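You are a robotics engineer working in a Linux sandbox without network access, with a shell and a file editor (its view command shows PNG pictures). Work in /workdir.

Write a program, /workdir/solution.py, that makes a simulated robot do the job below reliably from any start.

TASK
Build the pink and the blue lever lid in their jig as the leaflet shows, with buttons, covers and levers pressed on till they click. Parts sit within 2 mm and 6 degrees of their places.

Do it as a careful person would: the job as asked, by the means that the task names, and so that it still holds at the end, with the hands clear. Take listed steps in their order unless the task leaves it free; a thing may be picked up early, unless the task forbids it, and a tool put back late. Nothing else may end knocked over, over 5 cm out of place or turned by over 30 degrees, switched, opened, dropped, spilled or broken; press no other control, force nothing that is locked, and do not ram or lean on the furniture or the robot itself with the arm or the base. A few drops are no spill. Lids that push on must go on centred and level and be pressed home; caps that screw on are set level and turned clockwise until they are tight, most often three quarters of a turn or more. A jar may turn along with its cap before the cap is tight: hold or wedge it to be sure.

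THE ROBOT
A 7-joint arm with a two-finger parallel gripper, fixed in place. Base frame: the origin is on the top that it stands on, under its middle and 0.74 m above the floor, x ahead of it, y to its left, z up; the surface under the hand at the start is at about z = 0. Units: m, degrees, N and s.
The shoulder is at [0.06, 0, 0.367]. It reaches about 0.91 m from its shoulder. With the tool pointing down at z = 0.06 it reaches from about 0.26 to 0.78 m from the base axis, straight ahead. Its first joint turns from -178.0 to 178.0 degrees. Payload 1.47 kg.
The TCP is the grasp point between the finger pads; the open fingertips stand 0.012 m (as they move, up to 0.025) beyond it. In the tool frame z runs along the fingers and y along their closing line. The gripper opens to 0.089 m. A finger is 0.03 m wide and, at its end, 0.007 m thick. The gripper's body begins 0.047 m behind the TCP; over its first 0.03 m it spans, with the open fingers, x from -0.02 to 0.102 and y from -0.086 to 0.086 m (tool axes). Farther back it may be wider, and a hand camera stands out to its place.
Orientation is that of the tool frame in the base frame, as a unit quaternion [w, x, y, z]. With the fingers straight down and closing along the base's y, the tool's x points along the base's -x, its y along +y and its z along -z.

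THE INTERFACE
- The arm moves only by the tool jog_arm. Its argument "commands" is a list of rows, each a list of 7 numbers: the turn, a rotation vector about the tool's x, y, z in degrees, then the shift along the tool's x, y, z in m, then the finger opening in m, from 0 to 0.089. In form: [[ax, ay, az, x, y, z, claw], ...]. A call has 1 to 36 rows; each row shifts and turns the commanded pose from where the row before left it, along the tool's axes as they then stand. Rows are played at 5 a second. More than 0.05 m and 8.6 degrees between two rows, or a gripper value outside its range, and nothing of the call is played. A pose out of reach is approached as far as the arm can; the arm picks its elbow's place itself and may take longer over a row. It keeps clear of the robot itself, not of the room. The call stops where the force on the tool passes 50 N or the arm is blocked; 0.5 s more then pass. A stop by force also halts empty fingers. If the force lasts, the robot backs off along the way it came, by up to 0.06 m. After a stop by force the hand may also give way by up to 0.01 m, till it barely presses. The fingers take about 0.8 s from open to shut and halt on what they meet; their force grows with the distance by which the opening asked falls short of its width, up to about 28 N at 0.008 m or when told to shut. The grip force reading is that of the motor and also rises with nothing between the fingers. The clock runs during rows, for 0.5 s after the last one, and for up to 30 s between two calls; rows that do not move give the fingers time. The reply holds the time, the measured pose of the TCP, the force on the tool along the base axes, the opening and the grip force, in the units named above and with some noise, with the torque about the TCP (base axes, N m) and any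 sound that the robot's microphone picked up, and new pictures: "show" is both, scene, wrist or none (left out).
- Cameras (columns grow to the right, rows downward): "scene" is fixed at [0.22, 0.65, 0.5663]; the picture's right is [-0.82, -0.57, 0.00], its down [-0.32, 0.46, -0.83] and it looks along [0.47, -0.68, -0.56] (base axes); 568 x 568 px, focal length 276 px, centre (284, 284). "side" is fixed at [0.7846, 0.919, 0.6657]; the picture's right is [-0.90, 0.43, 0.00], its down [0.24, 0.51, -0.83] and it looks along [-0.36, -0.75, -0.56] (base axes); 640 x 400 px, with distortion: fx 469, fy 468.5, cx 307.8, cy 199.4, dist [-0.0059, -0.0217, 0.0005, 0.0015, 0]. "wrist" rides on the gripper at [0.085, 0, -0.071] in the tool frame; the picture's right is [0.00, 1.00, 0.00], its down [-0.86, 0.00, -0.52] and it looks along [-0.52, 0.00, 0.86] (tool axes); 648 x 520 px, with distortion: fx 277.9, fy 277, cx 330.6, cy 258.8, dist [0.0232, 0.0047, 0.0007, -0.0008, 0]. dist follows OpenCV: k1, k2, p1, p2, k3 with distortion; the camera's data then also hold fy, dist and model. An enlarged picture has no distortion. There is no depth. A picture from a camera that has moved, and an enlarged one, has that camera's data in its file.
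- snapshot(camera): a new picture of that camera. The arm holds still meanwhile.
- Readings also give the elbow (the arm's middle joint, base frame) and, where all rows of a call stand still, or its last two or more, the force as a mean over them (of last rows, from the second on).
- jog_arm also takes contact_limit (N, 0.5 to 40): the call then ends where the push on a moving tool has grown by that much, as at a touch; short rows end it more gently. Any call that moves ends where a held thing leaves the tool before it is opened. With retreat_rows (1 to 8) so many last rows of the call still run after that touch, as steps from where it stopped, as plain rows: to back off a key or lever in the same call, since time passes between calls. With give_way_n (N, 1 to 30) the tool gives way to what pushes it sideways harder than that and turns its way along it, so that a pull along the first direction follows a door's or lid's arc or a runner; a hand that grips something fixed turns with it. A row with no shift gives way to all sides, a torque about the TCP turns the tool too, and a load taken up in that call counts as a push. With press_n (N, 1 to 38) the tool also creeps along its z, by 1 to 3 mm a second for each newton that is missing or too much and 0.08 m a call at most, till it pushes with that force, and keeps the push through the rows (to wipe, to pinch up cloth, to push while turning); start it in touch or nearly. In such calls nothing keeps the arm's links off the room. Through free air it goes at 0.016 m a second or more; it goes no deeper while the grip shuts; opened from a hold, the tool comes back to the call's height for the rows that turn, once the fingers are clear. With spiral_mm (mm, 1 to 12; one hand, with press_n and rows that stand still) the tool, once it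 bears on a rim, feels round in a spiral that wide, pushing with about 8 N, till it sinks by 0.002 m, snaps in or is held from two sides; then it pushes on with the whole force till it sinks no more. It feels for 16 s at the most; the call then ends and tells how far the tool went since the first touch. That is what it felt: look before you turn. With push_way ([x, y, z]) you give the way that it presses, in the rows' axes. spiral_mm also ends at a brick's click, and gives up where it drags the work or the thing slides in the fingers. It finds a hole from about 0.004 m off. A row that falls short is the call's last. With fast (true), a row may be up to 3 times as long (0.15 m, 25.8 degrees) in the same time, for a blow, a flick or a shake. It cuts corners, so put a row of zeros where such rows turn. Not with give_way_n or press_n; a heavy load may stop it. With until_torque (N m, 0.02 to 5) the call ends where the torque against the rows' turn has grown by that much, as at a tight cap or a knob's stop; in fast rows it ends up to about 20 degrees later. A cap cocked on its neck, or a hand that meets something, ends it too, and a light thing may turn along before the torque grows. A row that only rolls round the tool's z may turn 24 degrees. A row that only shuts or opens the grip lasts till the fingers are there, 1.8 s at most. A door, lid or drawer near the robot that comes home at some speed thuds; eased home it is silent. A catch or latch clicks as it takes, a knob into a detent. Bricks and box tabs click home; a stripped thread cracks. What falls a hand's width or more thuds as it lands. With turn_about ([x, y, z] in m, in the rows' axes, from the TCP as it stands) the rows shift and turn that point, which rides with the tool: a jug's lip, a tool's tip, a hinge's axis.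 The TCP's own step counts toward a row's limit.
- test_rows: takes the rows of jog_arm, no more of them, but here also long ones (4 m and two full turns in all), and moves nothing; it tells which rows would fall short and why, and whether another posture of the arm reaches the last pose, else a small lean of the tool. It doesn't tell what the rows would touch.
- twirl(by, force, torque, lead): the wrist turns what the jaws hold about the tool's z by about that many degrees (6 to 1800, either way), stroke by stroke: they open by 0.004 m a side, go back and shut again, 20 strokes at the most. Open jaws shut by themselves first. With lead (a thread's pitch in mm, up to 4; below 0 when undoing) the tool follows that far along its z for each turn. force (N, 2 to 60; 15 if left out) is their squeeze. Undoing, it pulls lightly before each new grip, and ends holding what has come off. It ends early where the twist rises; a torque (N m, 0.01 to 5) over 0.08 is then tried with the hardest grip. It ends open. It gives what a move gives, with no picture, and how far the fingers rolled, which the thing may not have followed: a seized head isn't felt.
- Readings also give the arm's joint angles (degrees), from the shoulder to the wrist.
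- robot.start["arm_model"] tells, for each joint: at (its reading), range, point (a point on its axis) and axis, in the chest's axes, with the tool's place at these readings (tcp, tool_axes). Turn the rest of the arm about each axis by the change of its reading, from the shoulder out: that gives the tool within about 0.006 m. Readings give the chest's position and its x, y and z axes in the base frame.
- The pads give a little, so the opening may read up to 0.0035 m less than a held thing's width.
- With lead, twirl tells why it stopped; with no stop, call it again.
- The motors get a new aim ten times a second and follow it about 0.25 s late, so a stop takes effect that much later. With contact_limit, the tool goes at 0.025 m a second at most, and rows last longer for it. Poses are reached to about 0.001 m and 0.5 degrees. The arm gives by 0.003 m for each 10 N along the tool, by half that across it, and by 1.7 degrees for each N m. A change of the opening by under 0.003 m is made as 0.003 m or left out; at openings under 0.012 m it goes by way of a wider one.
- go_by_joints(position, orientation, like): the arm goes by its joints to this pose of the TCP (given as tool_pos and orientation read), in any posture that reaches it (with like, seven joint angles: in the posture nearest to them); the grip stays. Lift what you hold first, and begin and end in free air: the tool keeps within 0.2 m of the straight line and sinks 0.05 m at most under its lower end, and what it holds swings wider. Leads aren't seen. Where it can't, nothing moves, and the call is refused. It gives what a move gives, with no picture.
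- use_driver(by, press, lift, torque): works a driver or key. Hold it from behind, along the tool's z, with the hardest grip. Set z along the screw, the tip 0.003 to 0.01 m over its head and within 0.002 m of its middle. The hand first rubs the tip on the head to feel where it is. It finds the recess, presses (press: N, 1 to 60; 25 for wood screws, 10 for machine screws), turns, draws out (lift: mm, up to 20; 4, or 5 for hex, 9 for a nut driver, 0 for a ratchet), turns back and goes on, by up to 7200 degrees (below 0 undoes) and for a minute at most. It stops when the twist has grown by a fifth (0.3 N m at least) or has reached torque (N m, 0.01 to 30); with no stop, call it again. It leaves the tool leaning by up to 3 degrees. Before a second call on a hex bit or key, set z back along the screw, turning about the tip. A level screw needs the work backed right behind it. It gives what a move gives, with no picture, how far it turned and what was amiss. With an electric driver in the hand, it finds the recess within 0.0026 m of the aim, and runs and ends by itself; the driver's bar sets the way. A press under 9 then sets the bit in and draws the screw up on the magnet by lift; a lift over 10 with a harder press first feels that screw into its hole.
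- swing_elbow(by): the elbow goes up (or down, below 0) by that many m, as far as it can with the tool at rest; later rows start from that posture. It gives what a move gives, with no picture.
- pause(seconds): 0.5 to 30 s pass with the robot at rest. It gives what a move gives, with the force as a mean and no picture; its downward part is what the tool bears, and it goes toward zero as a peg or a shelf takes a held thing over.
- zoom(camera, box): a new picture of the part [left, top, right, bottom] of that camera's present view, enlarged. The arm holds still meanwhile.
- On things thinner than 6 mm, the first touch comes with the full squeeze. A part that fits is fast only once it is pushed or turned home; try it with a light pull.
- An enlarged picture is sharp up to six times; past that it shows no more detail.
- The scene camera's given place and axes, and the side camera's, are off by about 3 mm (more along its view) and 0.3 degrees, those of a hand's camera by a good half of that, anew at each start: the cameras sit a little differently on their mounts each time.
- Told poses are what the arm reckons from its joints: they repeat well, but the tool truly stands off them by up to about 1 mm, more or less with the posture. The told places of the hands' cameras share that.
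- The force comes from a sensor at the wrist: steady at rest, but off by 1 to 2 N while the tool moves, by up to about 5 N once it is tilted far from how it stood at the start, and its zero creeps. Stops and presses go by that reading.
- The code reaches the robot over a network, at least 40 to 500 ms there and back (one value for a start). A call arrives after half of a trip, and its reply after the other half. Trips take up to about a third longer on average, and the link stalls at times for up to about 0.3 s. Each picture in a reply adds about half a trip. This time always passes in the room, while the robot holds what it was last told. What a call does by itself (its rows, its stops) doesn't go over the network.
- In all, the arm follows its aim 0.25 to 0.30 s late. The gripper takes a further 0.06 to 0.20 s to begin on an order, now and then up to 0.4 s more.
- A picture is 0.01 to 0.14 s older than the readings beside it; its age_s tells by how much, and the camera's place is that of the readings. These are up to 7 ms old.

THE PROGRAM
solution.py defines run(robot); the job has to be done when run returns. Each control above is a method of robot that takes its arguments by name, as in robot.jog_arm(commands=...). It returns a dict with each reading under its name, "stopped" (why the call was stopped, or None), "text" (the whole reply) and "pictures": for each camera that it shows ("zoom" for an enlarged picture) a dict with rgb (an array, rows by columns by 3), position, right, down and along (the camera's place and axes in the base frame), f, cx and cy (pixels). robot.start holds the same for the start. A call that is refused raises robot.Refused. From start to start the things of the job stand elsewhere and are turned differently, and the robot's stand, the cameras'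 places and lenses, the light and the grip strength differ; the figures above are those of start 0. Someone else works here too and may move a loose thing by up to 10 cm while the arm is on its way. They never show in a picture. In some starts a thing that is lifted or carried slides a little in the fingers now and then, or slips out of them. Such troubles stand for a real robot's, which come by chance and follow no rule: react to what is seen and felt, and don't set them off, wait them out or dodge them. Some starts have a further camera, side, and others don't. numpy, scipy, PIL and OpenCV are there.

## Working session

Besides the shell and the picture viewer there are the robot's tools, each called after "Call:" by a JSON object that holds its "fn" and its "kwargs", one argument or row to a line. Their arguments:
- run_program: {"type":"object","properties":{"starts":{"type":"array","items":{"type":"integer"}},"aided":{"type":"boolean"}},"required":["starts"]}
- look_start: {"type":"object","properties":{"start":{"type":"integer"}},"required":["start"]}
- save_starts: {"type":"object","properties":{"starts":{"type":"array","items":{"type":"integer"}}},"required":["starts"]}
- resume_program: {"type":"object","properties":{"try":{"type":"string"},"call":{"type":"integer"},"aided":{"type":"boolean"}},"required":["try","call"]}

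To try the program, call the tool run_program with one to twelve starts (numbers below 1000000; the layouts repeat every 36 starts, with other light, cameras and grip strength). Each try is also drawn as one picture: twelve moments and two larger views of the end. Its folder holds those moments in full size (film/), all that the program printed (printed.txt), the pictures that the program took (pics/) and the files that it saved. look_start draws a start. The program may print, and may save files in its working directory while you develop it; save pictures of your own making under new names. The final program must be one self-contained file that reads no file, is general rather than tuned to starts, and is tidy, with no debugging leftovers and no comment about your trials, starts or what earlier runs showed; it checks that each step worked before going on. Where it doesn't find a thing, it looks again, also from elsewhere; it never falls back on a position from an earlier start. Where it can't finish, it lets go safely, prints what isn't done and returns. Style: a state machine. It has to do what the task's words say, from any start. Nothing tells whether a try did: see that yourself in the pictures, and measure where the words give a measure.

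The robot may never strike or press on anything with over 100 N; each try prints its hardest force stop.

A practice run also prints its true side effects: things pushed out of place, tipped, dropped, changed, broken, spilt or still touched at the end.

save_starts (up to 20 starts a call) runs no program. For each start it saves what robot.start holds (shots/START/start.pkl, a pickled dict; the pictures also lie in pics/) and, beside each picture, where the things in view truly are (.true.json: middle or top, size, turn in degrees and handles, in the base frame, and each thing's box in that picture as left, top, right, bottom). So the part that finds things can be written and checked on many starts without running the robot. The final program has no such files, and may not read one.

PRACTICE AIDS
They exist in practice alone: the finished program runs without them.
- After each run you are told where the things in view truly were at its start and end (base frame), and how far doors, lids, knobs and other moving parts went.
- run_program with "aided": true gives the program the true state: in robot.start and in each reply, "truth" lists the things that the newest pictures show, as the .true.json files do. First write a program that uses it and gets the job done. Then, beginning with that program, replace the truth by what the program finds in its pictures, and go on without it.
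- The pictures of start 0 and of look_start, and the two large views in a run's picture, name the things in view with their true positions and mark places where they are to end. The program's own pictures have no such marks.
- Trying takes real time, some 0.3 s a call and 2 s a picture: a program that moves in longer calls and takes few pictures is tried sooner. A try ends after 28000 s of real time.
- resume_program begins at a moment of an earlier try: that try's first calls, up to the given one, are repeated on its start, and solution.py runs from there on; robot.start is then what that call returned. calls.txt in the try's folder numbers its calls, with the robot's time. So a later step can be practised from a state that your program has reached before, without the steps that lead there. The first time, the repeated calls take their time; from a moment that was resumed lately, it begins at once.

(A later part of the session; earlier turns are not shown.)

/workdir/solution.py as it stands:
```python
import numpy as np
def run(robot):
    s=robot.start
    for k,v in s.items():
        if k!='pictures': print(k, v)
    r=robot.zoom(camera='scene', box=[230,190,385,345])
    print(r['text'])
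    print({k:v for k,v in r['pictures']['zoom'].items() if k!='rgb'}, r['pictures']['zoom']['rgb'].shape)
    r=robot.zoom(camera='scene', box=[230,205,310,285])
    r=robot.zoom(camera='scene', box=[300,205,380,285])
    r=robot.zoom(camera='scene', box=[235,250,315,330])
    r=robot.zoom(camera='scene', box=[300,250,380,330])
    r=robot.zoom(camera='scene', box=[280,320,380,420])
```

View /tmp/s0.png

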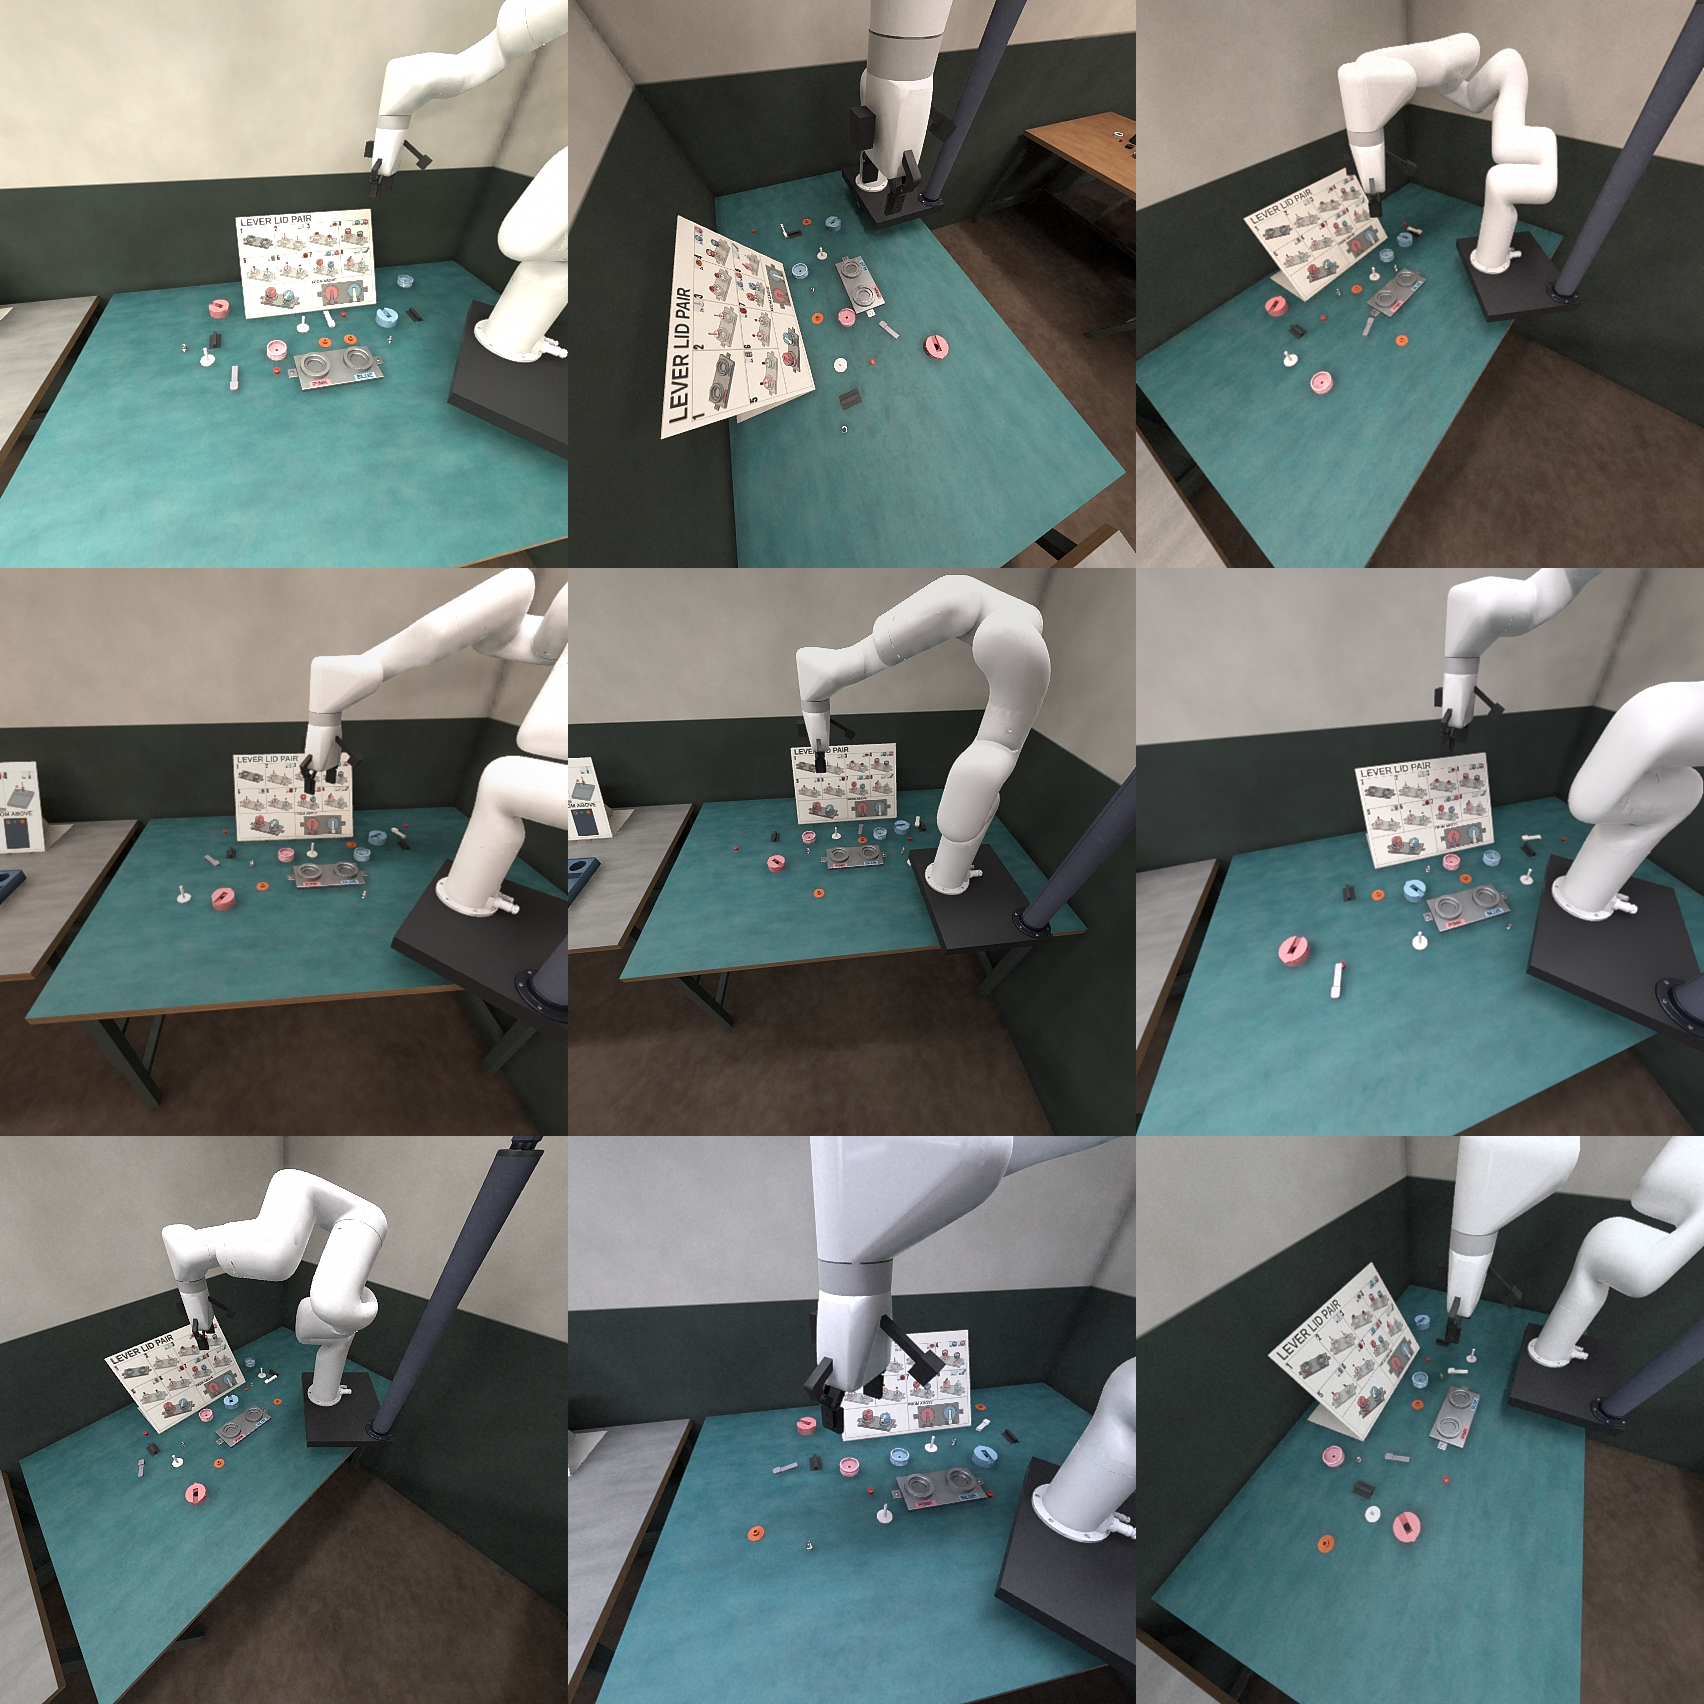

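View /tmp/s1.png

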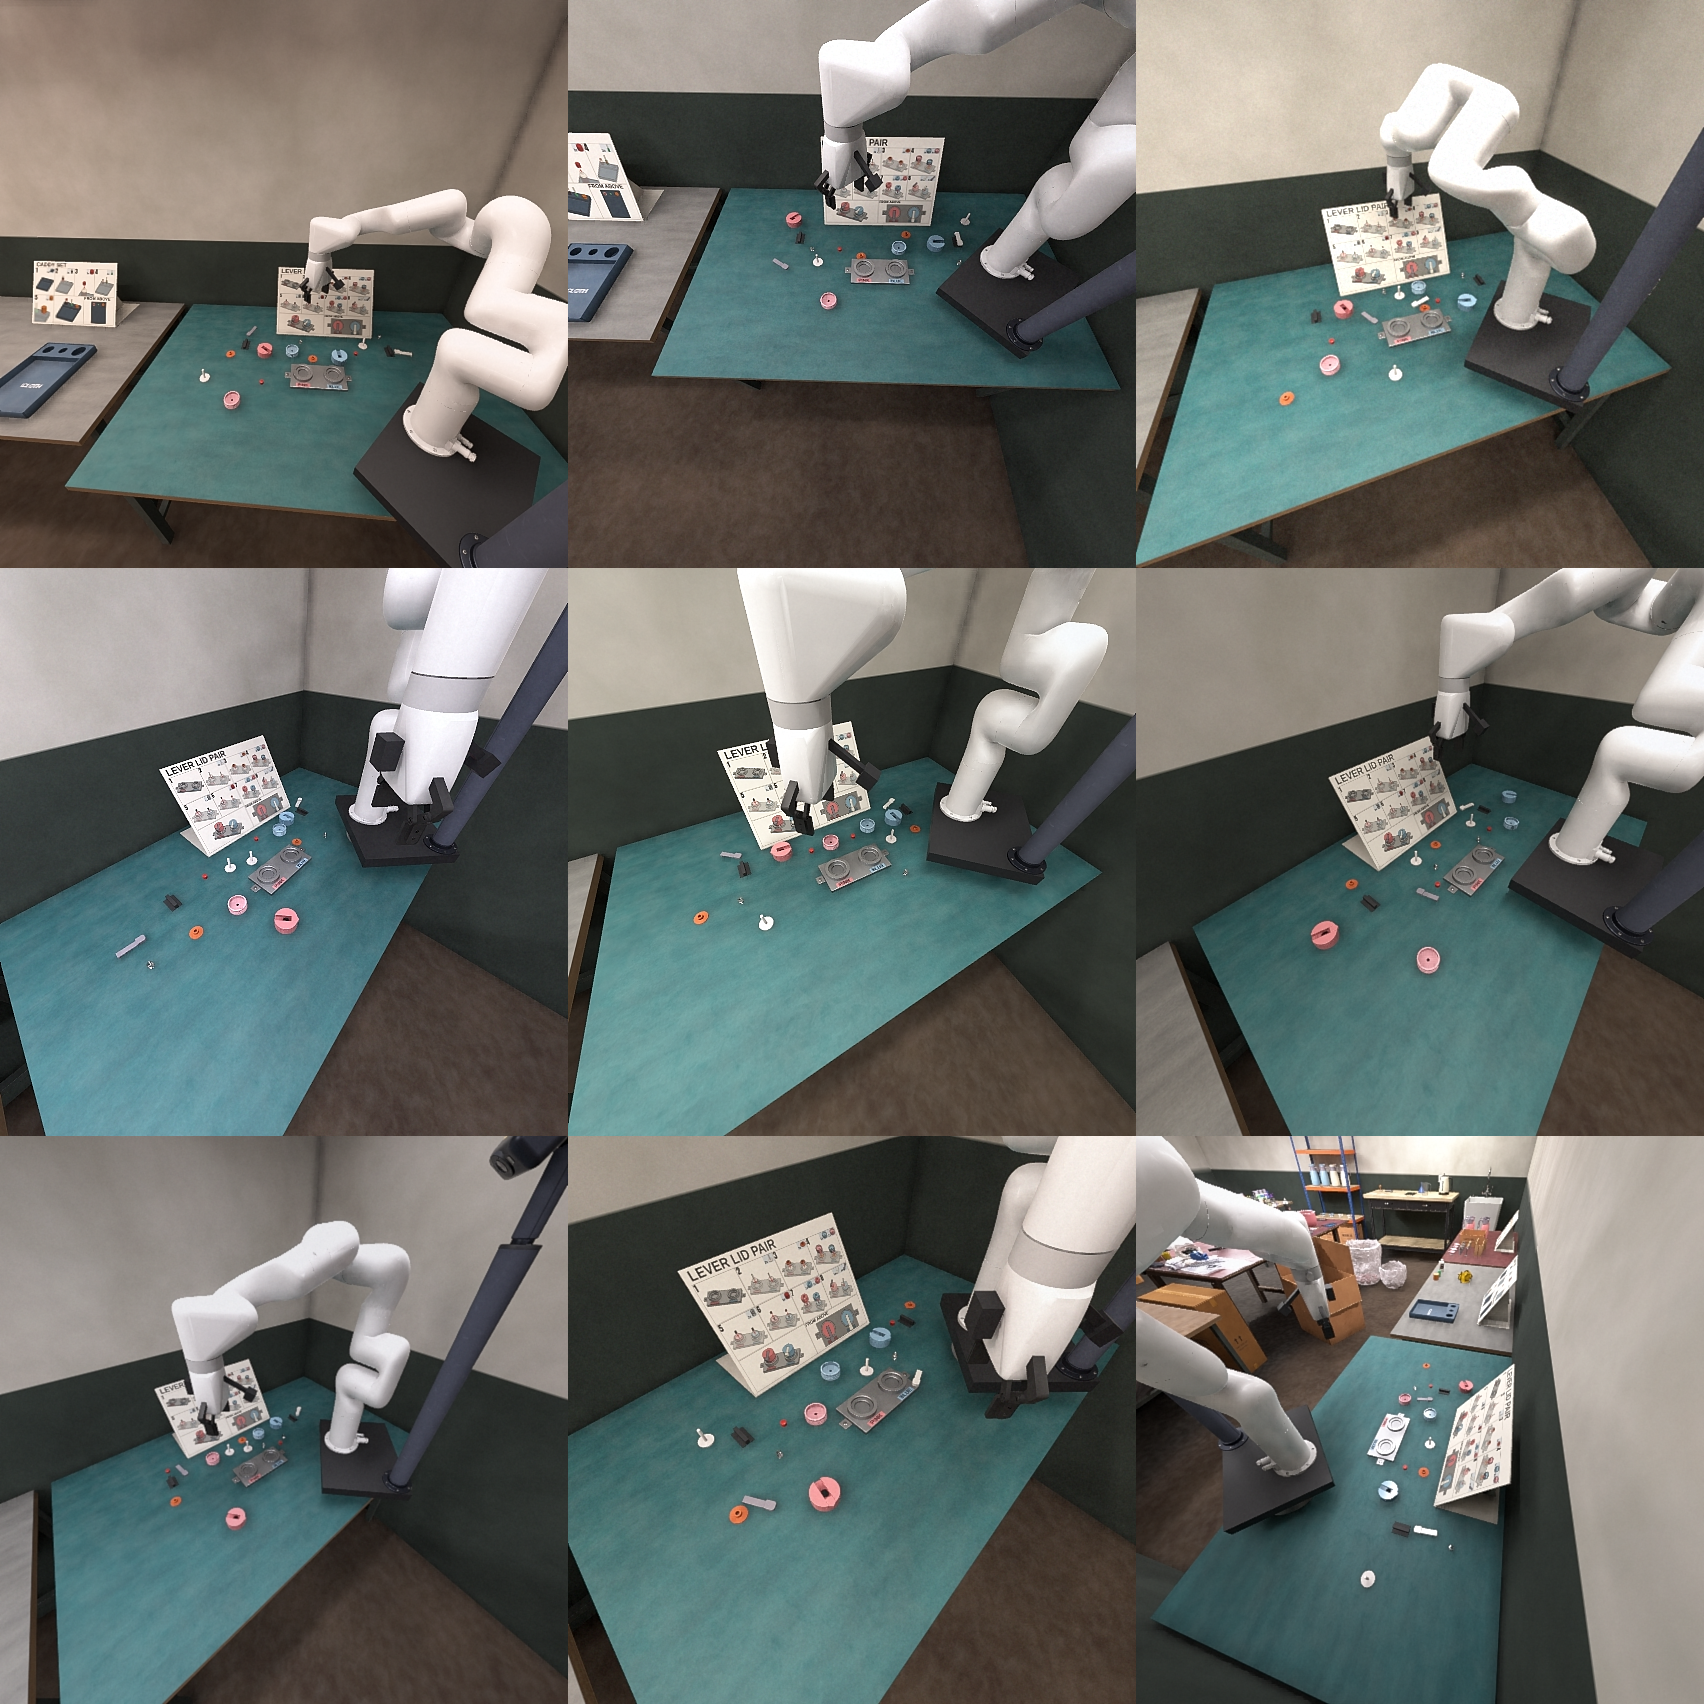

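```bash
cd /workdir; mkdir -p dev; cat > dev/truth.py <<'E'
import json,glob,numpy as np
def things(i):
    out=[]
    for f in sorted(glob.glob(f'/workdir/shots/{i}/pics/*.true.json')):
        for t in json.load(open(f))['things']:
            if not any(o['name']==t['name'] and np.linalg.norm(np.array(o['centre'])-t['centre'])<0.004 for o in out): out.append(t)
    return out
E
cat > /tmp/p.py <<'E'
import sys; sys.path.insert(0,'/workdir/dev')
from truth import *
import cv2, collections
W=np.full((3*330,6*300,3),255,np.uint8)
col={'lid valve':(0,0,0),'valve seal':(0,128,255),'lid stopper':(255,0,255),'valve spring':(128,128,128),'valve button':(0,0,255),'lid cover':(255,0,0),'lid lever':(0,160,0)}
sz=collections.defaultdict(set)
for i in range(18):
    T=things(i)
    ox,oy=(i%6)*300+150,(i//6)*330+280
    P=lambda x,y:(int(ox-y*250),int(oy-x*250))
    cv2.circle(W,P(0.06,0),int(.2*250),(200,200,200));cv2.circle(W,P(0.06,0),int(.72*250),(200,200,200))
    rs=[]
    for t in T:
        c=t['centre']; sz[t['name']].add(tuple(t['size'])+(t.get('tilt'),))
        if t['name'] in col:
            cv2.circle(W,P(c[0],c[1]),max(2,int(t['size'][0]*125)),col[t['name']],-1); rs.append(np.hypot(c[0]-.06,c[1]))
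        elif t['name']=='leaflet':
            r=((P(c[0],c[1])),(t['size'][1]*250,t['size'][0]*250),-t['yaw']); cv2.polylines(W,[cv2.boxPoints(r).astype(int)],True,(0,0,0))
            L=t
    cv2.putText(W,str(i),(ox-10,oy+30),0,.6,(0,0,0))
    print(i,len(rs),'r',np.round([min(rs),max(rs)],3),'leaflet',L['centre'],L['yaw'],[t['name'] for t in T if t['name'] not in col and t['name']!='leaflet'])
cv2.imwrite('/tmp/a.png',W)
for k,v in sz.items(): print(k,v)
E
python3 /tmp/p.py; pip list 2>/dev/null | head -40
```

```text
0 14 r [0.234 0.773] leaflet [0.593, -0.013, 0.133] -135.0 []
1 14 r [0.208 0.807] leaflet [0.578, 0.398, 0.133] -90.0 []
2 14 r [0.324 0.696] leaflet [0.593, -0.225, 0.133] -135.0 []
3 14 r [0.223 0.788] leaflet [0.679, -0.141, 0.133] -136.0 []
4 14 r [0.17  0.756] leaflet [0.31, -0.529, 0.133] 180.0 []
5 12 r [0.148 0.663] leaflet [0.522, -0.155, 0.133] -135.0 []
6 14 r [0.188 0.685] leaflet [0.604, -0.105, 0.133] -135.0 []
7 14 r [0.139 0.672] leaflet [0.604, -0.105, 0.133] -135.0 []
8 14 r [0.222 0.786] leaflet [0.572, 0.233, 0.133] -90.0 []
9 14 r [0.357 0.715] leaflet [0.603, -0.215, 0.133] -135.0 []
10 13 r [0.103 0.745] leaflet [0.561, 0.023, 0.133] -134.0 []
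11 13 r [0.175 0.658] leaflet [0.558, -0.119, 0.133] -135.0 []
12 14 r [0.135 0.781] leaflet [0.558, -0.119, 0.133] -135.0 []
13 13 r [0.12  0.798] leaflet [0.568, 0.053, 0.133] -133.0 []
14 14 r [0.249 0.689] leaflet [0.575, 0.158, 0.133] -89.0 []
15 14 r [0.252 0.676] leaflet [0.575, 0.158, 0.133] -89.0 []
16 14 r [0.204 0.729] leaflet [0.575, 0.158, 0.133] -89.0 []
17 14 r [0.293 0.722] leaflet [0.575, 0.158, 0.133] -89.0 []
lid valve {(0.035, 0.035, 0.046, 0)}
valve seal {(0.034, 0.034, 0.011, 0)}
lid stopper {(0.051, 0.051, 0.024, 0)}
valve spring {(0.013, 0.012, 0.016, 0)}
valve button {(0.014, 0.014, 0.011, 0)}
lid cover {(0.064, 0.06, 0.027, 0)}
lid lever {(0.066, 0.018, 0.014, 15), (0.066, 0.018, 0.014, 5), (0.066, 0.018, 0.014, 8), (0.066, 0.018, 0.014, 0), (0.066, 0.018, 0.014, 90), (0.066, 0.018, 0.014, 3)}
leaflet {(0.42, 0.193, 0.265, 0)}
```

View /tmp/a.png

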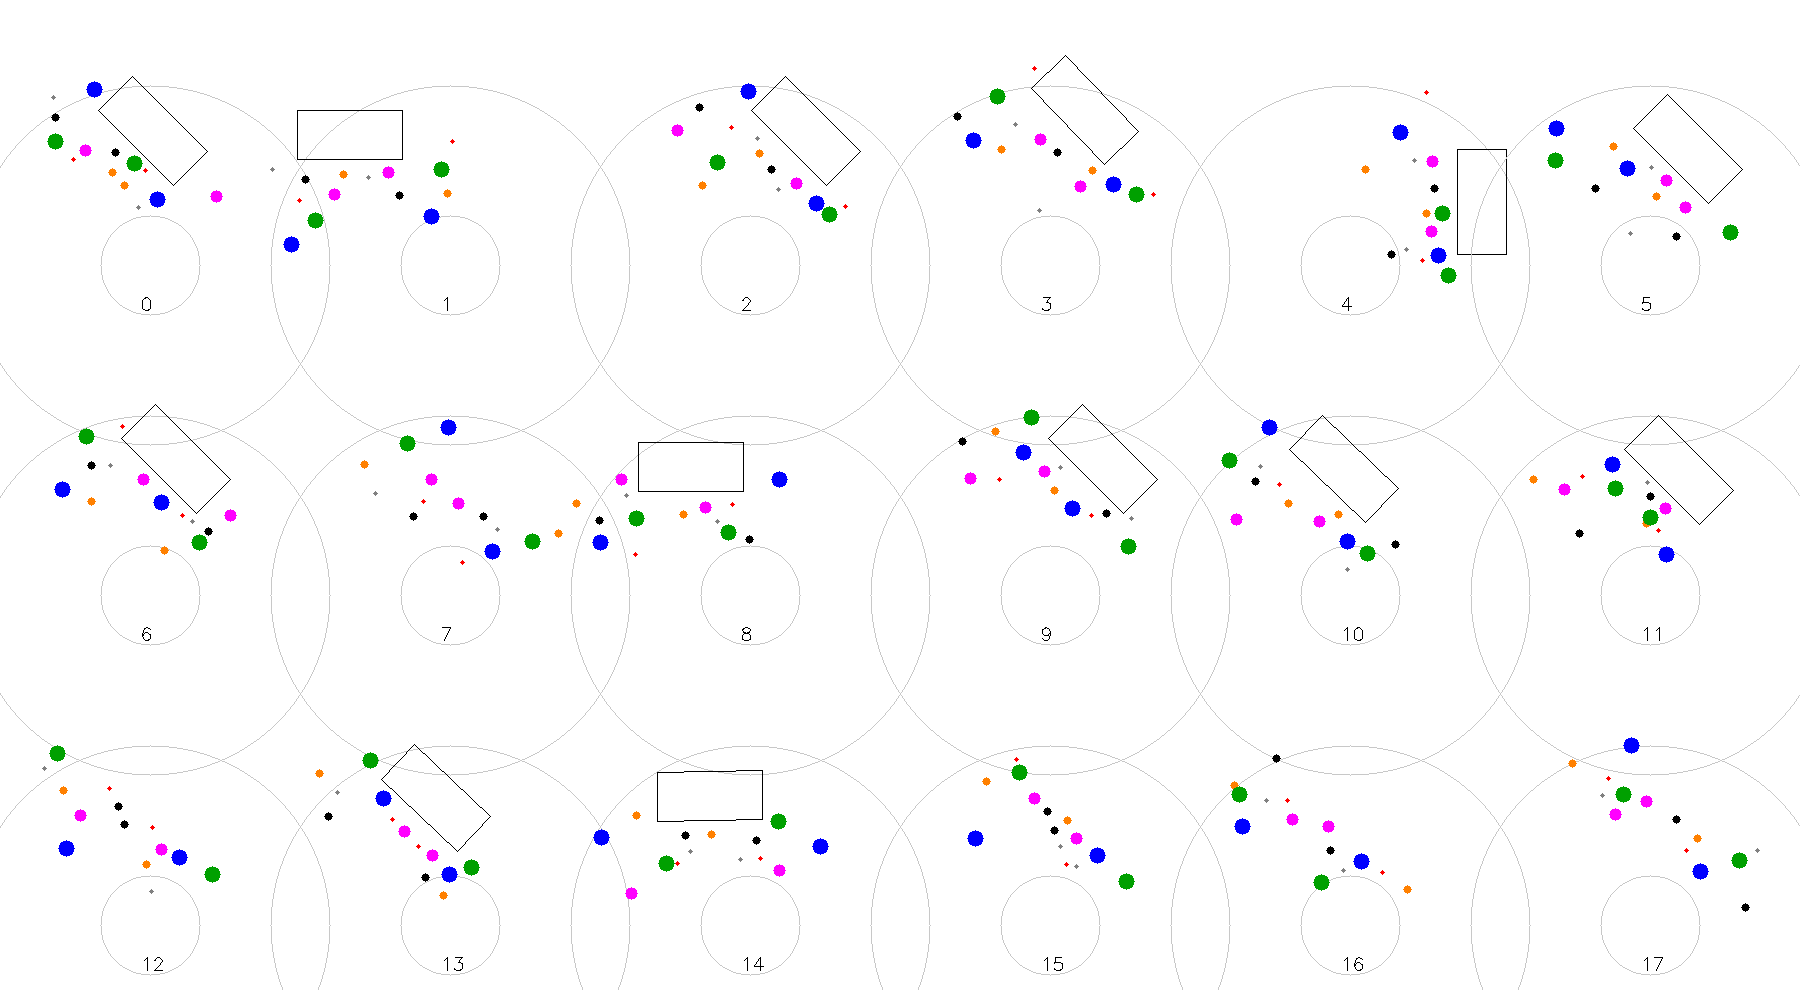

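```bash
cd /workdir; cat > /tmp/p.py <<'E'
import sys; sys.path.insert(0,'/workdir/dev')
from truth import *
for i in range(18):
    T=things(i)
    print(i,'levers',[(t['centre'],t['yaw'],t['tilt']) for t in T if t['name']=='lid lever'])
    print('     ',[(t['name'].split()[1],t['centre'],round(float(np.hypot(t['centre'][0]-.06,t['centre'][1])),2)) for t in T if t['name']!='leaflet' and not .23<np.hypot(t['centre'][0]-.06,t['centre'][1])<.72])
E
python3 /tmp/p.py; python3 -c "
import numpy,scipy,cv2,PIL; print(numpy.__version__,scipy.__version__,cv2.__version__,PIL.__version__)"; python3 -c "import torch" ; python3 -c "import matplotlib"; python3 -c "import sklearn"; which gcc g++ cc
```

```text
0 levers [([0.555, 0.38, 0.005], -49.0, 5), ([0.466, 0.062, 0.005], -44.0, 5)]
      [('spring', [0.729, 0.387, 0.008], 0.77), ('cover', [0.762, 0.223, 0.014], 0.74)]
1 levers [([0.238, 0.539, 0.005], 115.0, 5), ([0.444, 0.035, 0.008], -83.0, 90)]
      [('spring', [0.442, 0.711, 0.008], 0.81), ('cover', [0.254, 0.075, 0.014], 0.21)]
2 levers [([0.472, 0.129, 0.005], 69.0, 5), ([0.261, -0.318, 0.018], -45.0, 0)]
      []
3 levers [([0.734, 0.212, 0.005], -3.0, 5), ([0.343, -0.347, 0.005], 150.0, 5)]
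      [('spring', [0.279, 0.043, 0.008], 0.22), ('button', [0.845, 0.064, 0.006], 0.79)]
4 levers [([0.265, -0.368, 0.005], 75.0, 5), ([0.019, -0.393, 0.006], -110.0, 3)]
      [('valve', [0.104, -0.164, 0.023], 0.17), ('button', [0.751, -0.306, 0.006], 0.76)]
5 levers [([0.479, 0.379, 0.01], -58.0, 15), ([0.192, -0.321, 0.005], -147.0, 5)]
      [('valve', [0.173, -0.104, 0.023], 0.15), ('spring', [0.185, 0.079, 0.008], 0.15)]
6 levers [([0.695, 0.256, 0.005], 108.0, 5), ([0.272, -0.198, 0.006], -139.0, 8)]
      [('seal', [0.239, -0.059, 0.006], 0.19)]
7 levers [([0.666, 0.171, 0.005], -121.0, 5), ([0.273, -0.328, 0.005], 79.0, 5)]
      [('button', [0.189, -0.051, 0.006], 0.14)]
8 levers [([0.365, 0.453, 0.005], -167.0, 5), ([0.309, 0.085, 0.005], -165.0, 5)]
      [('seal', [0.425, 0.696, 0.006], 0.79), ('valve', [0.282, 0.004, 0.023], 0.22)]
9 levers [([0.771, 0.076, 0.005], -69.0, 5), ([0.255, -0.314, 0.005], -147.0, 5)]
      []
10 levers [([0.598, 0.481, 0.005], 14.0, 5), ([0.226, -0.07, 0.018], -45.0, 0)]
      [('spring', [0.162, 0.012, 0.008], 0.1), ('cover', [0.732, 0.321, 0.014], 0.74), ('lever', [0.598, 0.481, 0.005], 0.72), ('cover', [0.274, 0.009, 0.014], 0.21), ('lever', [0.226, -0.07, 0.018], 0.18)]
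11 levers [([0.487, 0.139, 0.005], -12.0, 5), ([0.372, -0.003, 0.005], -118.0, 5)]
      [('cover', [0.222, -0.065, 0.014], 0.17)]
12 levers [([0.747, 0.372, 0.005], 43.0, 5), ([0.264, -0.248, 0.005], 69.0, 5)]
      [('spring', [0.685, 0.421, 0.008], 0.75), ('spring', [0.195, -0.007, 0.008], 0.14), ('lever', [0.747, 0.372, 0.005], 0.78)]
13 levers [([0.717, 0.32, 0.005], 9.0, 5), ([0.292, -0.085, 0.005], 70.0, 5)]
      [('seal', [0.665, 0.521, 0.006], 0.8), ('valve', [0.249, 0.1, 0.023], 0.21), ('seal', [0.177, 0.025, 0.006], 0.12), ('lever', [0.717, 0.32, 0.005], 0.73), ('cover', [0.262, 0.001, 0.014], 0.2)]
14 levers [([0.306, 0.335, 0.005], -166.0, 5), ([0.474, -0.113, 0.005], -108.0, 5)]
      []
15 levers [([0.67, 0.124, 0.005], -33.0, 5), ([0.236, -0.305, 0.005], 83.0, 5)]
      []
16 levers [([0.582, 0.441, 0.005], -14.0, 5), ([0.229, 0.114, 0.012], -110.0, 8)]
      [('valve', [0.727, 0.295, 0.023], 0.73), ('seal', [0.618, 0.462, 0.006], 0.72), ('spring', [0.278, 0.026, 0.008], 0.22), ('lever', [0.229, 0.114, 0.012], 0.2)]
17 levers [([0.582, 0.106, 0.005], 150.0, 5), ([0.318, -0.356, 0.005], -40.0, 5)]
      [('cover', [0.778, 0.075, 0.014], 0.72)]
2.3.5 1.16.1 4.12.0 12.3.0Traceback (most recent call last):
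  File "<string>", line 1, in <module>
    import torch
ModuleNotFoundError: No module named 'torch'
Traceback (most recent call last):
  File "<string>", line 1, in <module>
    import matplotlib
ModuleNotFoundError: No module named 'matplotlib'
Traceback (most recent call last):
  File "<string>", line 1, in <module>
    import sklearn
ModuleNotFoundError: No module named 'sklearn'
which: no gcc in (/usr/local/sbin:/usr/local/bin:/usr/sbin:/usr/bin:/sbin:/bin)
which: no g++ in (/usr/local/sbin:/usr/local/bin:/usr/sbin:/usr/bin:/sbin:/bin)
which: no cc in (/usr/local/sbin:/usr/local/bin:/usr/sbin:/usr/bin:/sbin:/bin)
```

```bash
cd /workdir; cat > /tmp/p.py <<'E'
import pickle,numpy as np
from scipy.spatial.transform import Rotation as Ro
np.set_printoptions(precision=4,suppress=True,linewidth=200)
for i in range(18):
    s=pickle.load(open(f'shots/{i}/start.pkl','rb'))
    q=s['orientation']; R=Ro.from_quat([q[1],q[2],q[3],q[0]]).as_matrix()
    w=s['pictures']['wrist']
    print(i,R.T@(w['position']-s['tool_pos']),R.T@w['along'],R.T@w['right'],w['cx'],w['cy'],w.get('dist'),s['joint angles'])
print(s.keys(), w.keys())
E
python3 /tmp/p.py
cat > dev/lib0.py <<'E'
import numpy as np, pickle
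from scipy.spatial.transform import Rotation as Ro
np.set_printoptions(precision=4,suppress=True,linewidth=200)
def quatR(q): return Ro.from_quat([q[1],q[2],q[3],q[0]]).as_matrix()
def down(yaw,lean=0.0):
    """yaw: heading in which the camera looks (tool -x); lean>0 tips the fingers toward that heading"""
    return Ro.from_euler('z',yaw,degrees=True).as_matrix()@Ro.from_euler('y',180-lean,degrees=True).as_matrix()
class Arm:
    def __init__(s,robot):
        s.robot=robot; s.take(robot.start); s.grip=0.089 if s.r['finger_gap']>0.085 else s.r['finger_gap']
    def take(s,r):
        s.r=r; s.p=np.array(r['tool_pos']); s.R=quatR(r['orientation']); return r
    def rows(s,p,R,step=0.045,ang=8.0,grip=None):
        if grip is not None: s.grip=grip
        rv=Ro.from_matrix(s.R.T@R).as_rotvec(); d=np.array(p)-s.p
        n=int(max(1,np.ceil(np.linalg.norm(d)/step),np.ceil(np.degrees(np.linalg.norm(rv))/ang)))
        out=[]
        for k in range(n):
            Rk=s.R@Ro.from_rotvec(rv*k/n).as_matrix()
            out.append([*map(float,np.degrees(rv/n)),*map(float,Rk.T@d/n),float(s.grip)])
        return out
    def go(s,p,R=None,step=0.045,grip=None,**kw):
        if R is None: R=s.R
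        rows=s.rows(p,R,step,grip=grip)
        for i in range(0,len(rows),36): r=s.take(s.robot.jog_arm(commands=rows[i:i+36],**kw))
        print('go',np.array(p),'err',(s.p-p)*1000,np.degrees(Ro.from_matrix(s.R@R.T).as_rotvec()).round(2),'F',r['wrist_force'],'gap',r['finger_gap'],r['gripper_force'],'q',r['joint angles'],r['stopped'],'t',r['time'])
        return r
    def zoom_at(s,cam,P,half):
        """zoom of the wrist camera round base point P"""
        pos=s.p+s.R@[0.085,0,-0.071]; ax=s.R@np.array([[0,1,0],[-0.856,0,-0.517],[-0.517,0,0.856]]).T
        v=ax.T@(np.array(P)-pos); u=[330.6+278*v[0]/v[2],258.8+277*v[1]/v[2]]
        return s.robot.zoom(camera=cam,box=[int(u[0]-half*1.246),int(u[1]-half),int(u[0]+half*1.246),int(u[1]+half)])
E
cat > /tmp/m.py <<'E'
def run(robot):
    a=Arm(robot)
    a.go([0.33,0.1,0.34],down(0))
    r=a.go([0.36,0.23,0.2],down(-45),show='wrist'); print(r['text'])
    r=a.go([0.36,0.23,0.07],down(-45),show='wrist')
    for P,h in (([0.519,0.257,0.012],44),([0.484,0.306,0.006],44),([0.511,0.139,0.023],44),([0.432,0.152,0.006],44),([0.555,0.38,0.005],50),([0.729,0.387,0.008],44),([0.323,-0.031,0.014],44)):
        yaw=np.degrees(np.arctan2(P[1],P[0]-.06))+(-20 if P[1]<0.2 else 10)
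        R=down(yaw)
        a.go([a.p[0],a.p[1],0.10])
        a.go([P[0]-0.01*np.cos(np.radians(yaw)),P[1]-0.01*np.sin(np.radians(yaw)),0.10],R)
        a.go([a.p[0],a.p[1],P[2]+0.05],R)
        z=a.zoom_at('wrist',P,h+10)
    print(z['text'],z.keys())
E
cat dev/lib0.py /tmp/m.py > solution.py
```

```text
0 [ 0.0838  0.0006 -0.0703] [-0.5171  0.0002  0.8559] [0.0005 1.     0.0001] 330.6 258.8 [ 0.0232  0.0047  0.0007 -0.0008  0.    ] [-48.7, -15.0, 27.6, 127.7, 7.6, 65.9, 155.0]
1 [ 0.0855  0.0009 -0.0703] [-0.5176 -0.0009  0.8556] [-0.0006  1.      0.0007] 330.6 258.8 [ 0.0232  0.0047  0.0007 -0.0008  0.    ] [57.3, -12.7, 7.0, 127.7, 1.7, 64.9, -116.5]
2 [ 0.0845 -0.0008 -0.0706] [-0.5175  0.0002  0.8557] [-0.0001  1.     -0.0002] 330.6 258.8 [ 0.0232  0.0047  0.0007 -0.0008  0.    ] [75.9, -57.1, -56.5, 134.4, -44.5, 87.2, -140.7]
3 [ 0.0862 -0.     -0.0701] [-0.5164 -0.0011  0.8563] [0.0008 1.     0.0018] 330.6 258.8 [ 0.0232  0.0047  0.0007 -0.0008  0.    ] [80.9, -32.8, -71.6, 133.6, -35.2, 62.8, -149.6]
4 [ 0.0859  0.0008 -0.0704] [-0.5158  0.0007  0.8567] [ 0.0004  1.     -0.0005] 330.6 258.8 [ 0.0232  0.0047  0.0007 -0.0008  0.    ] [-44.3, -1.4, 2.6, 117.0, 0.1, 64.4, 138.3]
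5 [ 0.0843 -0.0009 -0.0703] [-0.5166 -0.0006  0.8563] [0.0001 1.     0.0006] 330.6 258.8 [ 0.0232  0.0047  0.0007 -0.0008  0.    ] [-60.3, -13.7, 37.0, 125.3, 8.9, 66.0, 152.2]
6 [ 0.0854  0.0012 -0.0701] [-0.517  -0.0007  0.856 ] [-0.0017  1.     -0.0003] 330.6 258.8 [ 0.0232  0.0047  0.0007 -0.0008  0.    ] [-93.4, -50.8, 69.6, 128.4, 47.6, 79.5, 134.9]
7 [ 0.0857 -0.0006 -0.0705] [-0.5158 -0.001   0.8567] [-0.0008  1.      0.0007] 330.6 258.8 [ 0.0232  0.0047  0.0007 -0.0008  0.    ] [44.6, -12.0, -9.3, 125.6, -2.1, 66.3, -143.7]
8 [ 0.0845  0.0011 -0.0701] [-0.5182 -0.0003  0.8553] [-0.0003  1.      0.0002] 330.6 258.8 [ 0.0232  0.0047  0.0007 -0.0008  0.    ] [49.1, -25.7, -11.8, 153.9, -6.5, 51.5, -137.6]
9 [ 0.0849 -0.001  -0.0705] [-0.5165 -0.0007  0.8562] [0.0007 1.     0.0012] 330.6 258.8 [ 0.0232  0.0047  0.0007 -0.0008  0.    ] [95.1, -42.9, -91.0, 118.9, -47.0, 68.6, -154.9]
10 [ 0.0842  0.0004 -0.0703] [-0.5186  0.0002  0.8551] [0.0012 1.     0.0005] 330.6 258.8 [ 0.0232  0.0047  0.0007 -0.0008  0.    ] [30.0, 4.4, 9.2, 115.5, -0.8, 60.1, -140.5]
11 [ 0.0855  0.0011 -0.0704] [-0.5157 -0.0006  0.8568] [0.0005 1.     0.0011] 330.6 258.8 [ 0.0232  0.0047  0.0007 -0.0008  0.    ] [58.7, 46.8, -91.0, 117.7, 50.0, 72.1, 127.0]
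12 [ 0.0847  0.0007 -0.0703] [-0.5181  0.001   0.8553] [ 0.0001  1.     -0.0011] 330.6 258.8 [ 0.0232  0.0047  0.0007 -0.0008  0.    ] [60.5, -16.3, 7.2, 129.6, 2.2, 66.5, -113.5]
13 [ 0.0842  0.0011 -0.0703] [-0.5169  0.0005  0.856 ] [0.0013 1.     0.0002] 330.6 258.8 [ 0.0232  0.0047  0.0007 -0.0008  0.    ] [43.1, 3.3, 6.1, 117.4, -0.4, 59.2, -130.6]
14 [ 0.0843 -0.0003 -0.0705] [-0.5171  0.0001  0.8559] [0.0003 1.     0.0001] 330.6 258.8 [ 0.0232  0.0047  0.0007 -0.0008  0.    ] [88.0, -33.8, -69.6, 132.0, -34.9, 65.7, -141.9]
15 [ 0.0841 -0.0005 -0.07  ] [-0.5162 -0.0012  0.8564] [-0.0004  1.      0.0012] 330.6 258.8 [ 0.0232  0.0047  0.0007 -0.0008  0.    ] [46.6, -9.2, -17.0, 123.0, -2.9, 65.8, -148.9]
16 [ 0.0852 -0.0009 -0.0702] [-0.5176  0.0014  0.8555] [-0.0001  1.     -0.0016] 330.6 258.8 [ 0.0232  0.0047  0.0007 -0.0008  0.    ] [61.1, -7.1, 6.1, 132.7, 0.8, 54.3, -113.4]
17 [ 0.0844  0.0009 -0.0702] [-0.5178 -0.0011  0.8555] [-0.0009  1.      0.0008] 330.6 258.8 [ 0.0232  0.0047  0.0007 -0.0008  0.    ] [40.5, -21.5, 7.9, 137.1, 3.3, 64.1, -133.6]
dict_keys(['stopped', 'text', 'time', 'tool_pos', 'orientation', 'wrist_force', 'ft_torque', 'finger_gap', 'gripper_force', 'joint angles', 'elbow', 'chest position', 'chest axes', 'pictures', 'arm_model']) dict_keys(['position', 'right', 'down', 'along', 'f', 'cx', 'cy', 'fy', 'dist', 'model', 'age_s', 'rgb'])
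```

Call:
{"fn": "run_program", "kwargs": {
  "starts": [0]
}}

```text
start 0: the program ran to its end; ended at 34 s after 31 calls; force stops 0; side effects: none; picture: runs/003_start0/film.png
truly, at the start (base frame, m): lid valve middle [0.65, 0.378, 0.023], turned -139.0 degrees; valve seal middle [0.38, 0.101, 0.006], turned 64.0 degrees; lid stopper middle [0.519, 0.257, 0.012], turned 29.0 degrees; valve spring middle [0.729, 0.387, 0.008], turned 50.0 degrees; lid valve middle [0.511, 0.139, 0.023], turned -179.0 degrees; valve seal middle [0.432, 0.152, 0.006], turned -2.0 degrees; lid stopper middle [0.333, -0.265, 0.012], turned -71.0 degrees; valve spring middle [0.289, 0.047, 0.008], turned -4.0 degrees; valve button middle [0.484, 0.306, 0.006], turned 60.0 degrees; lid cover middle [0.762, 0.223, 0.014], turned -172.0 degrees; lid lever middle [0.555, 0.38, 0.005], turned -49.0 degrees; valve button middle [0.439, 0.02, 0.006], turned -149.0 degrees; lid cover middle [0.323, -0.031, 0.014], turned 142.0 degrees; lid lever middle [0.466, 0.062, 0.005], turned -44.0 degrees; leaflet middle [0.593, -0.013, 0.133], turned -135.0 degrees
truly, at the end (base frame, m): lid valve middle [0.65, 0.378, 0.023], turned -139.0 degrees; valve seal middle [0.38, 0.101, 0.006], turned 64.0 degrees; lid stopper middle [0.519, 0.257, 0.012], turned 29.0 degrees; valve spring middle [0.729, 0.387, 0.008], turned 50.0 degrees; lid valve middle [0.511, 0.139, 0.023], turned -179.0 degrees; valve seal middle [0.432, 0.152, 0.006], turned -2.0 degrees; lid stopper middle [0.333, -0.265, 0.012], turned -71.0 degrees; valve spring middle [0.289, 0.047, 0.008], turned -4.0 degrees; valve button middle [0.484, 0.306, 0.006], turned 60.0 degrees; lid cover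 middle [0.762, 0.223, 0.014], turned -172.0 degrees; lid lever middle [0.555, 0.38, 0.005], turned -49.0 degrees; valve button middle [0.439, 0.02, 0.006], turned -149.0 degrees; lid cover middle [0.323, -0.031, 0.014], turned 142.0 degrees; lid lever middle [0.466, 0.062, 0.005], turned -44.0 degrees; leaflet middle [0.593, -0.013, 0.133], turned -135.0 degrees
.0888 0.0 q [-78.1, -95.1, 89.9, 111.9, 94.3, 91.9, 124.2] None t 13.8
go [0.501  0.1395 0.1   ] err [-0.0125  0.9992  0.    ] [0.24 0.34 0.12] F [0.0, 0.1, 0.3] gap 0.0888 0.1 q [-88.7, -94.3, 91.0, 123.0, 94.2, 92.0, 151.2] None t 15.9
go [0.501  0.1405 0.073 ] err [ 0.2 -0.7  0.3] [-0.23  0.12  0.12] F [-0.1, -0.1, 0.3] gap 0.0888 0.1 q [-88.4, -95.5, 94.6, 122.6, 96.9, 89.1, 151.4] None t 16.8
go [0.5012 0.1398 0.1   ] err [-0.1  0.5  0.1] [-0.01 -0.34 -0.34] F [-0.3, 0.2, 0.0] gap 0.0888 0.2 q [-88.1, -94.7, 91.0, 123.3, 94.4, 91.4, 151.7] None t 17.9
go [0.422  0.1516 0.1   ] err [-0.5075 -0.4118 -0.1   ] [ 0.12 -0.46 -0.16] F [-0.3, 0.1, 0.3] gap 0.0888 0.0 q [-71.9, -94.4, 92.4, 138.2, 94.9, 91.4, 147.9] None t 18.9
go [0.4215 0.1512 0.056 ] err [0. 0. 0.] [-0.24  0.34  0.41] F [0.0, 0.0, 0.4] gap 0.0888 0.1 q [-72.5, -96.1, 99.0, 136.5, 100.4, 88.5, 147.8] None t 19.8
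go [0.4215 0.1512 0.1   ] err [0.  0.2 0.2] [0. 0. 0.] F [-0.2, 0.1, 0.0] gap 0.0888 0.1 q [-72.4, -94.3, 92.2, 137.6, 94.3, 91.8, 147.4] None t 20.9
go [0.5482 0.3726 0.1   ] err [ 0.8543 -0.6257  0.3   ] [-0.2   0.16  0.03] F [0.0, 0.2, 0.1] gap 0.0888 0.0 q [-94.1, -93.8, 88.9, 85.0, 93.7, 91.0, 133.6] None t 22.9
go [0.5491 0.372  0.055 ] err [ 0.4  0.1 -0.5] [ 0.62  0.02 -0.12] F [-0.2, -0.2, 0.4] gap 0.0888 0.0 q [-94.1, -97.5, 91.9, 84.6, 97.9, 87.4, 133.5] None t 24.0
go [0.5495 0.3721 0.1   ] err [-1.   0.7 -0.1] [ 0.05 -0.1  -0.  ] F [0.1, 0.1, 0.0] gap 0.0888 0.0 q [-93.6, -93.6, 89.3, 85.8, 94.3, 90.4, 133.1] None t 25.3
go [0.7213 0.3806 0.1   ] err [-45.645   -3.4657  -0.6   ] [-0.25  0.03  1.9 ] F [-0.4, 0.4, 0.0] gap 0.0888 0.1 q [-139.2, -92.3, 86.6, 19.1, 93.7, 89.1, 159.8] None t 27.1
go [0.6757 0.3771 0.058 ] err [-0.7  0.1  0.7] [ 0.23 -0.28 -0.06] F [-0.2, 0.4, -0.1] gap 0.0888 0.2 q [-138.0, -96.1, 86.6, 21.1, 95.5, 85.3, 160.8] None t 28.1
go [0.675  0.3772 0.1   ] err [1.4 0.2 0.6] [-0.04  0.11  0.  ] F [-0.1, 0.1, 0.2] gap 0.0888 0.1 q [-135.4, -92.9, 84.8, 25.8, 96.0, 89.5, 159.0] None t 29.3
go [ 0.3141 -0.0265  0.1   ] err [27.032  31.2033  0.7   ] [0.   0.   5.05] F [-0.1, 0.1, 0.2] gap 0.0888 0.0 q [-73.9, -96.1, 94.6, 159.4, 96.4, 94.2, 148.4] None t 32.8
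go [0.3411 0.0047 0.064 ] err [-0.1 -0.4 -0.3] [ 0.08  0.33 -0.21] F [0.0, -0.1, 0.2] gap 0.0888 0.1 q [-74.3, -95.8, 102.9, 158.2, 103.9, 90.9, 153.9] None t 33.7
4.80 times; it has an f, cx and cy of its own dict_keys(['stopped', 'text', '4.80 times; it has an f, cx and cy of its own', 'pictures'])
```

```bash
cd /workdir; head -c 2600 runs/003_start0/printed.txt; ls runs/003_start0/pics; cat > dev/mont.py <<'E'
import sys
from PIL import Image, ImageDraw
def mont(files,cols=3,w=None,out='/tmp/a.png',lab=True):
    ims=[Image.open(f).convert('RGB') for f in files]
    w=w or max(i.width for i in ims)
    ims=[i.resize((w,int(i.height*w/i.width)),Image.LANCZOS) for i in ims]
    h=max(i.height for i in ims)
    W=Image.new('RGB',(w*min(cols,len(ims)),h*((len(ims)+cols-1)//cols)))
    for k,(m,f) in enumerate(zip(ims,files)):
        if lab: ImageDraw.Draw(m).text((3,3),'/'.join(f.split('/')[-3::2]),fill=(255,255,0))
        W.paste(m,((k%cols)*w,(k//cols)*h))
    W.save(out)
if __name__=='__main__': mont(sys.argv[3:],int(sys.argv[1]),int(sys.argv[2]))
E
python3 dev/mont.py 3 520 runs/003_start0/pics/00[1-9]_*.png
```

```text
go [0.33 0.1  0.34] err [-0.3  0.3 -0.8] [-0.23 -0.23  0.11] F [0.0, 0.0, -0.2] gap 0.0888 0.0 q [-64.2, -81.4, 49.8, 141.7, 51.8, 105.9, 145.3] None t 2.9
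go [0.36 0.23 0.2 ] err [-12.2 -53.3  57.5] [ 0.19  0.17 18.07] F [-0.2, 0.2, 0.0] gap 0.0888 0.1 q [-75.7, -115.7, 54.8, 140.3, 80.5, 132.0, 175.5] None t 4.4
time: 4.4
tool_pos: [0.3478, 0.1767, 0.2575]
orientation: [-0.002, 0.233, 0.973, 0.001]
wrist_force: [-0.2, 0.2, 0.0]
ft_torque: [-0.04, -0.04, -0.01]
finger_gap: 0.0888
gripper_force: 0.1
joint angles: [-75.7, -115.7, 54.8, 140.3, 80.5, 132.0, 175.5]
elbow: [0.033, 0.279, 0.2669]
out of reach, approached as far as the arm can: row 4 (row 4: joint 2, 7 at its end (1 is at the shoulder); short by 0.014 m and 3.0 degrees)
joints allow a turn about the tool's z of: [0.0, -280.0]
chest position: [0.0001, -0.0001, 0.3669]
chest axes: [[1.0, 0.0, 0.0], [0.0, 1.0, 0.0], [0.0, 0.0, 1.0]]
go [0.36 0.23 0.07] err [-11.3 -54.  185.9] [ 0.39  0.34 18.18] F [-0.1, 0.0, 0.2] gap 0.0888 0.0 q [-75.8, -115.6, 55.1, 140.4, 80.8, 131.9, 175.3] None t 5.4
go [0.3487 0.176  0.1   ] err [ -0.2  -1.1 146.7] [0.03 0.11 0.47] F [-0.1, -0.1, 0.2] gap 0.0888 0.1 q [-74.3, -115.8, 57.1, 141.5, 81.8, 130.7, 175.3] None t 6.3
go [0.5113 0.2507 0.1   ] err [ 0.2445  0.1264 -0.4   ] [-0.18  0.18  0.02] F [-0.3, 0.2, 0.2] gap 0.0888 0.1 q [-85.4, -98.1, 88.1, 111.2, 96.7, 94.7, 124.5] None t 8.8
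go [0.5115 0.2508 0.062 ] err [ 0.  -0.5  0.8] [ 0.22  0.08 -0.09] F [-0.1, 0.2, 0.2] gap 0.0888 0.0 q [-85.3, -97.5, 93.7, 110.7, 98.5, 89.4, 124.5] None t 9.7
go [0.5115 0.2503 0.1   ] err [-0.3 -0.4 -0.5] [ 0.04 -0.11 -0.  ] F [0.0, 0.1, 0.1] gap 0.0888 0.0 q [-85.2, -94.5, 90.3, 111.6, 94.6, 91.5, 124.1] None t 10.8
go [0.477  0.2988 0.1   ] err [-0.5306 -0.1287 -0.1   ] [ 0.19 -0.17  0.08] F [0.0, -0.1, 0.2] gap 0.0888 0.1 q [-78.0, -95.3, 89.8, 112.3, 95.0, 92.0, 123.9] None t 11.9
go [0.4765 0.2987 0.056 ] err [0.2 0.8 0.2] [-0.51  0.03  0.08] F [-0.4, 0.2, 0.2] gap 0.0888 0.1 q [-78.3, -97.3, 94.8, 110.7, 98.0, 88.2, 124.7] None t 12.8
go [0.4767 0.2995 0.1   ] err [ 0.  -1.3 -0.4] [ 0.15 -0.06 -0.11] F [0.0, 0.1, 0.3] gap 0.0888 0.0 q [-78.1, -95.1, 89.9, 111.9, 94.3, 91.9, 124.2] None t 13.8
go [0.501  0.1395 0.1   ] err [-0.0125  0.9992  0.    ] [0.24 0.34 0.12] F [0.0, 0.1, 0.3] gap 0.0888 0.1 q [-88.7, -94.3, 91.0, 123.0, 94.2, 92.0, 151.2] None t 15.9
go [0.501  0.1405 0.073 ] err [ 0.2 -0.7  0.3] [-0.23  0.12  0.12] F [-0.1, -0.1, 0.3] gap 0.0888 0.1 q [-88.4, -95.5, 94.6, 122.6, 96.9, 89.1, 151.4] None t 16.8
go [0.5012 0.1398 0.1   ] err [-0.1  0.5  0.1] [-0.01 -0.34 000_scene.json
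000_scene.png
000_side.json
000_side.png
000_wrist.json
000_wrist.png
002_wrist.json
002_wrist.png
003_wrist.json
003_wrist.png
008_zoom.json
008_zoom.png
013_zoom.json
013_zoom.png
018_zoom.json
018_zoom.png
022_zoom.json
022_zoom.png
027_zoom.json
027_zoom.png
032_zoom.json
032_zoom.png
037_zoom.json
037_zoom.png
```

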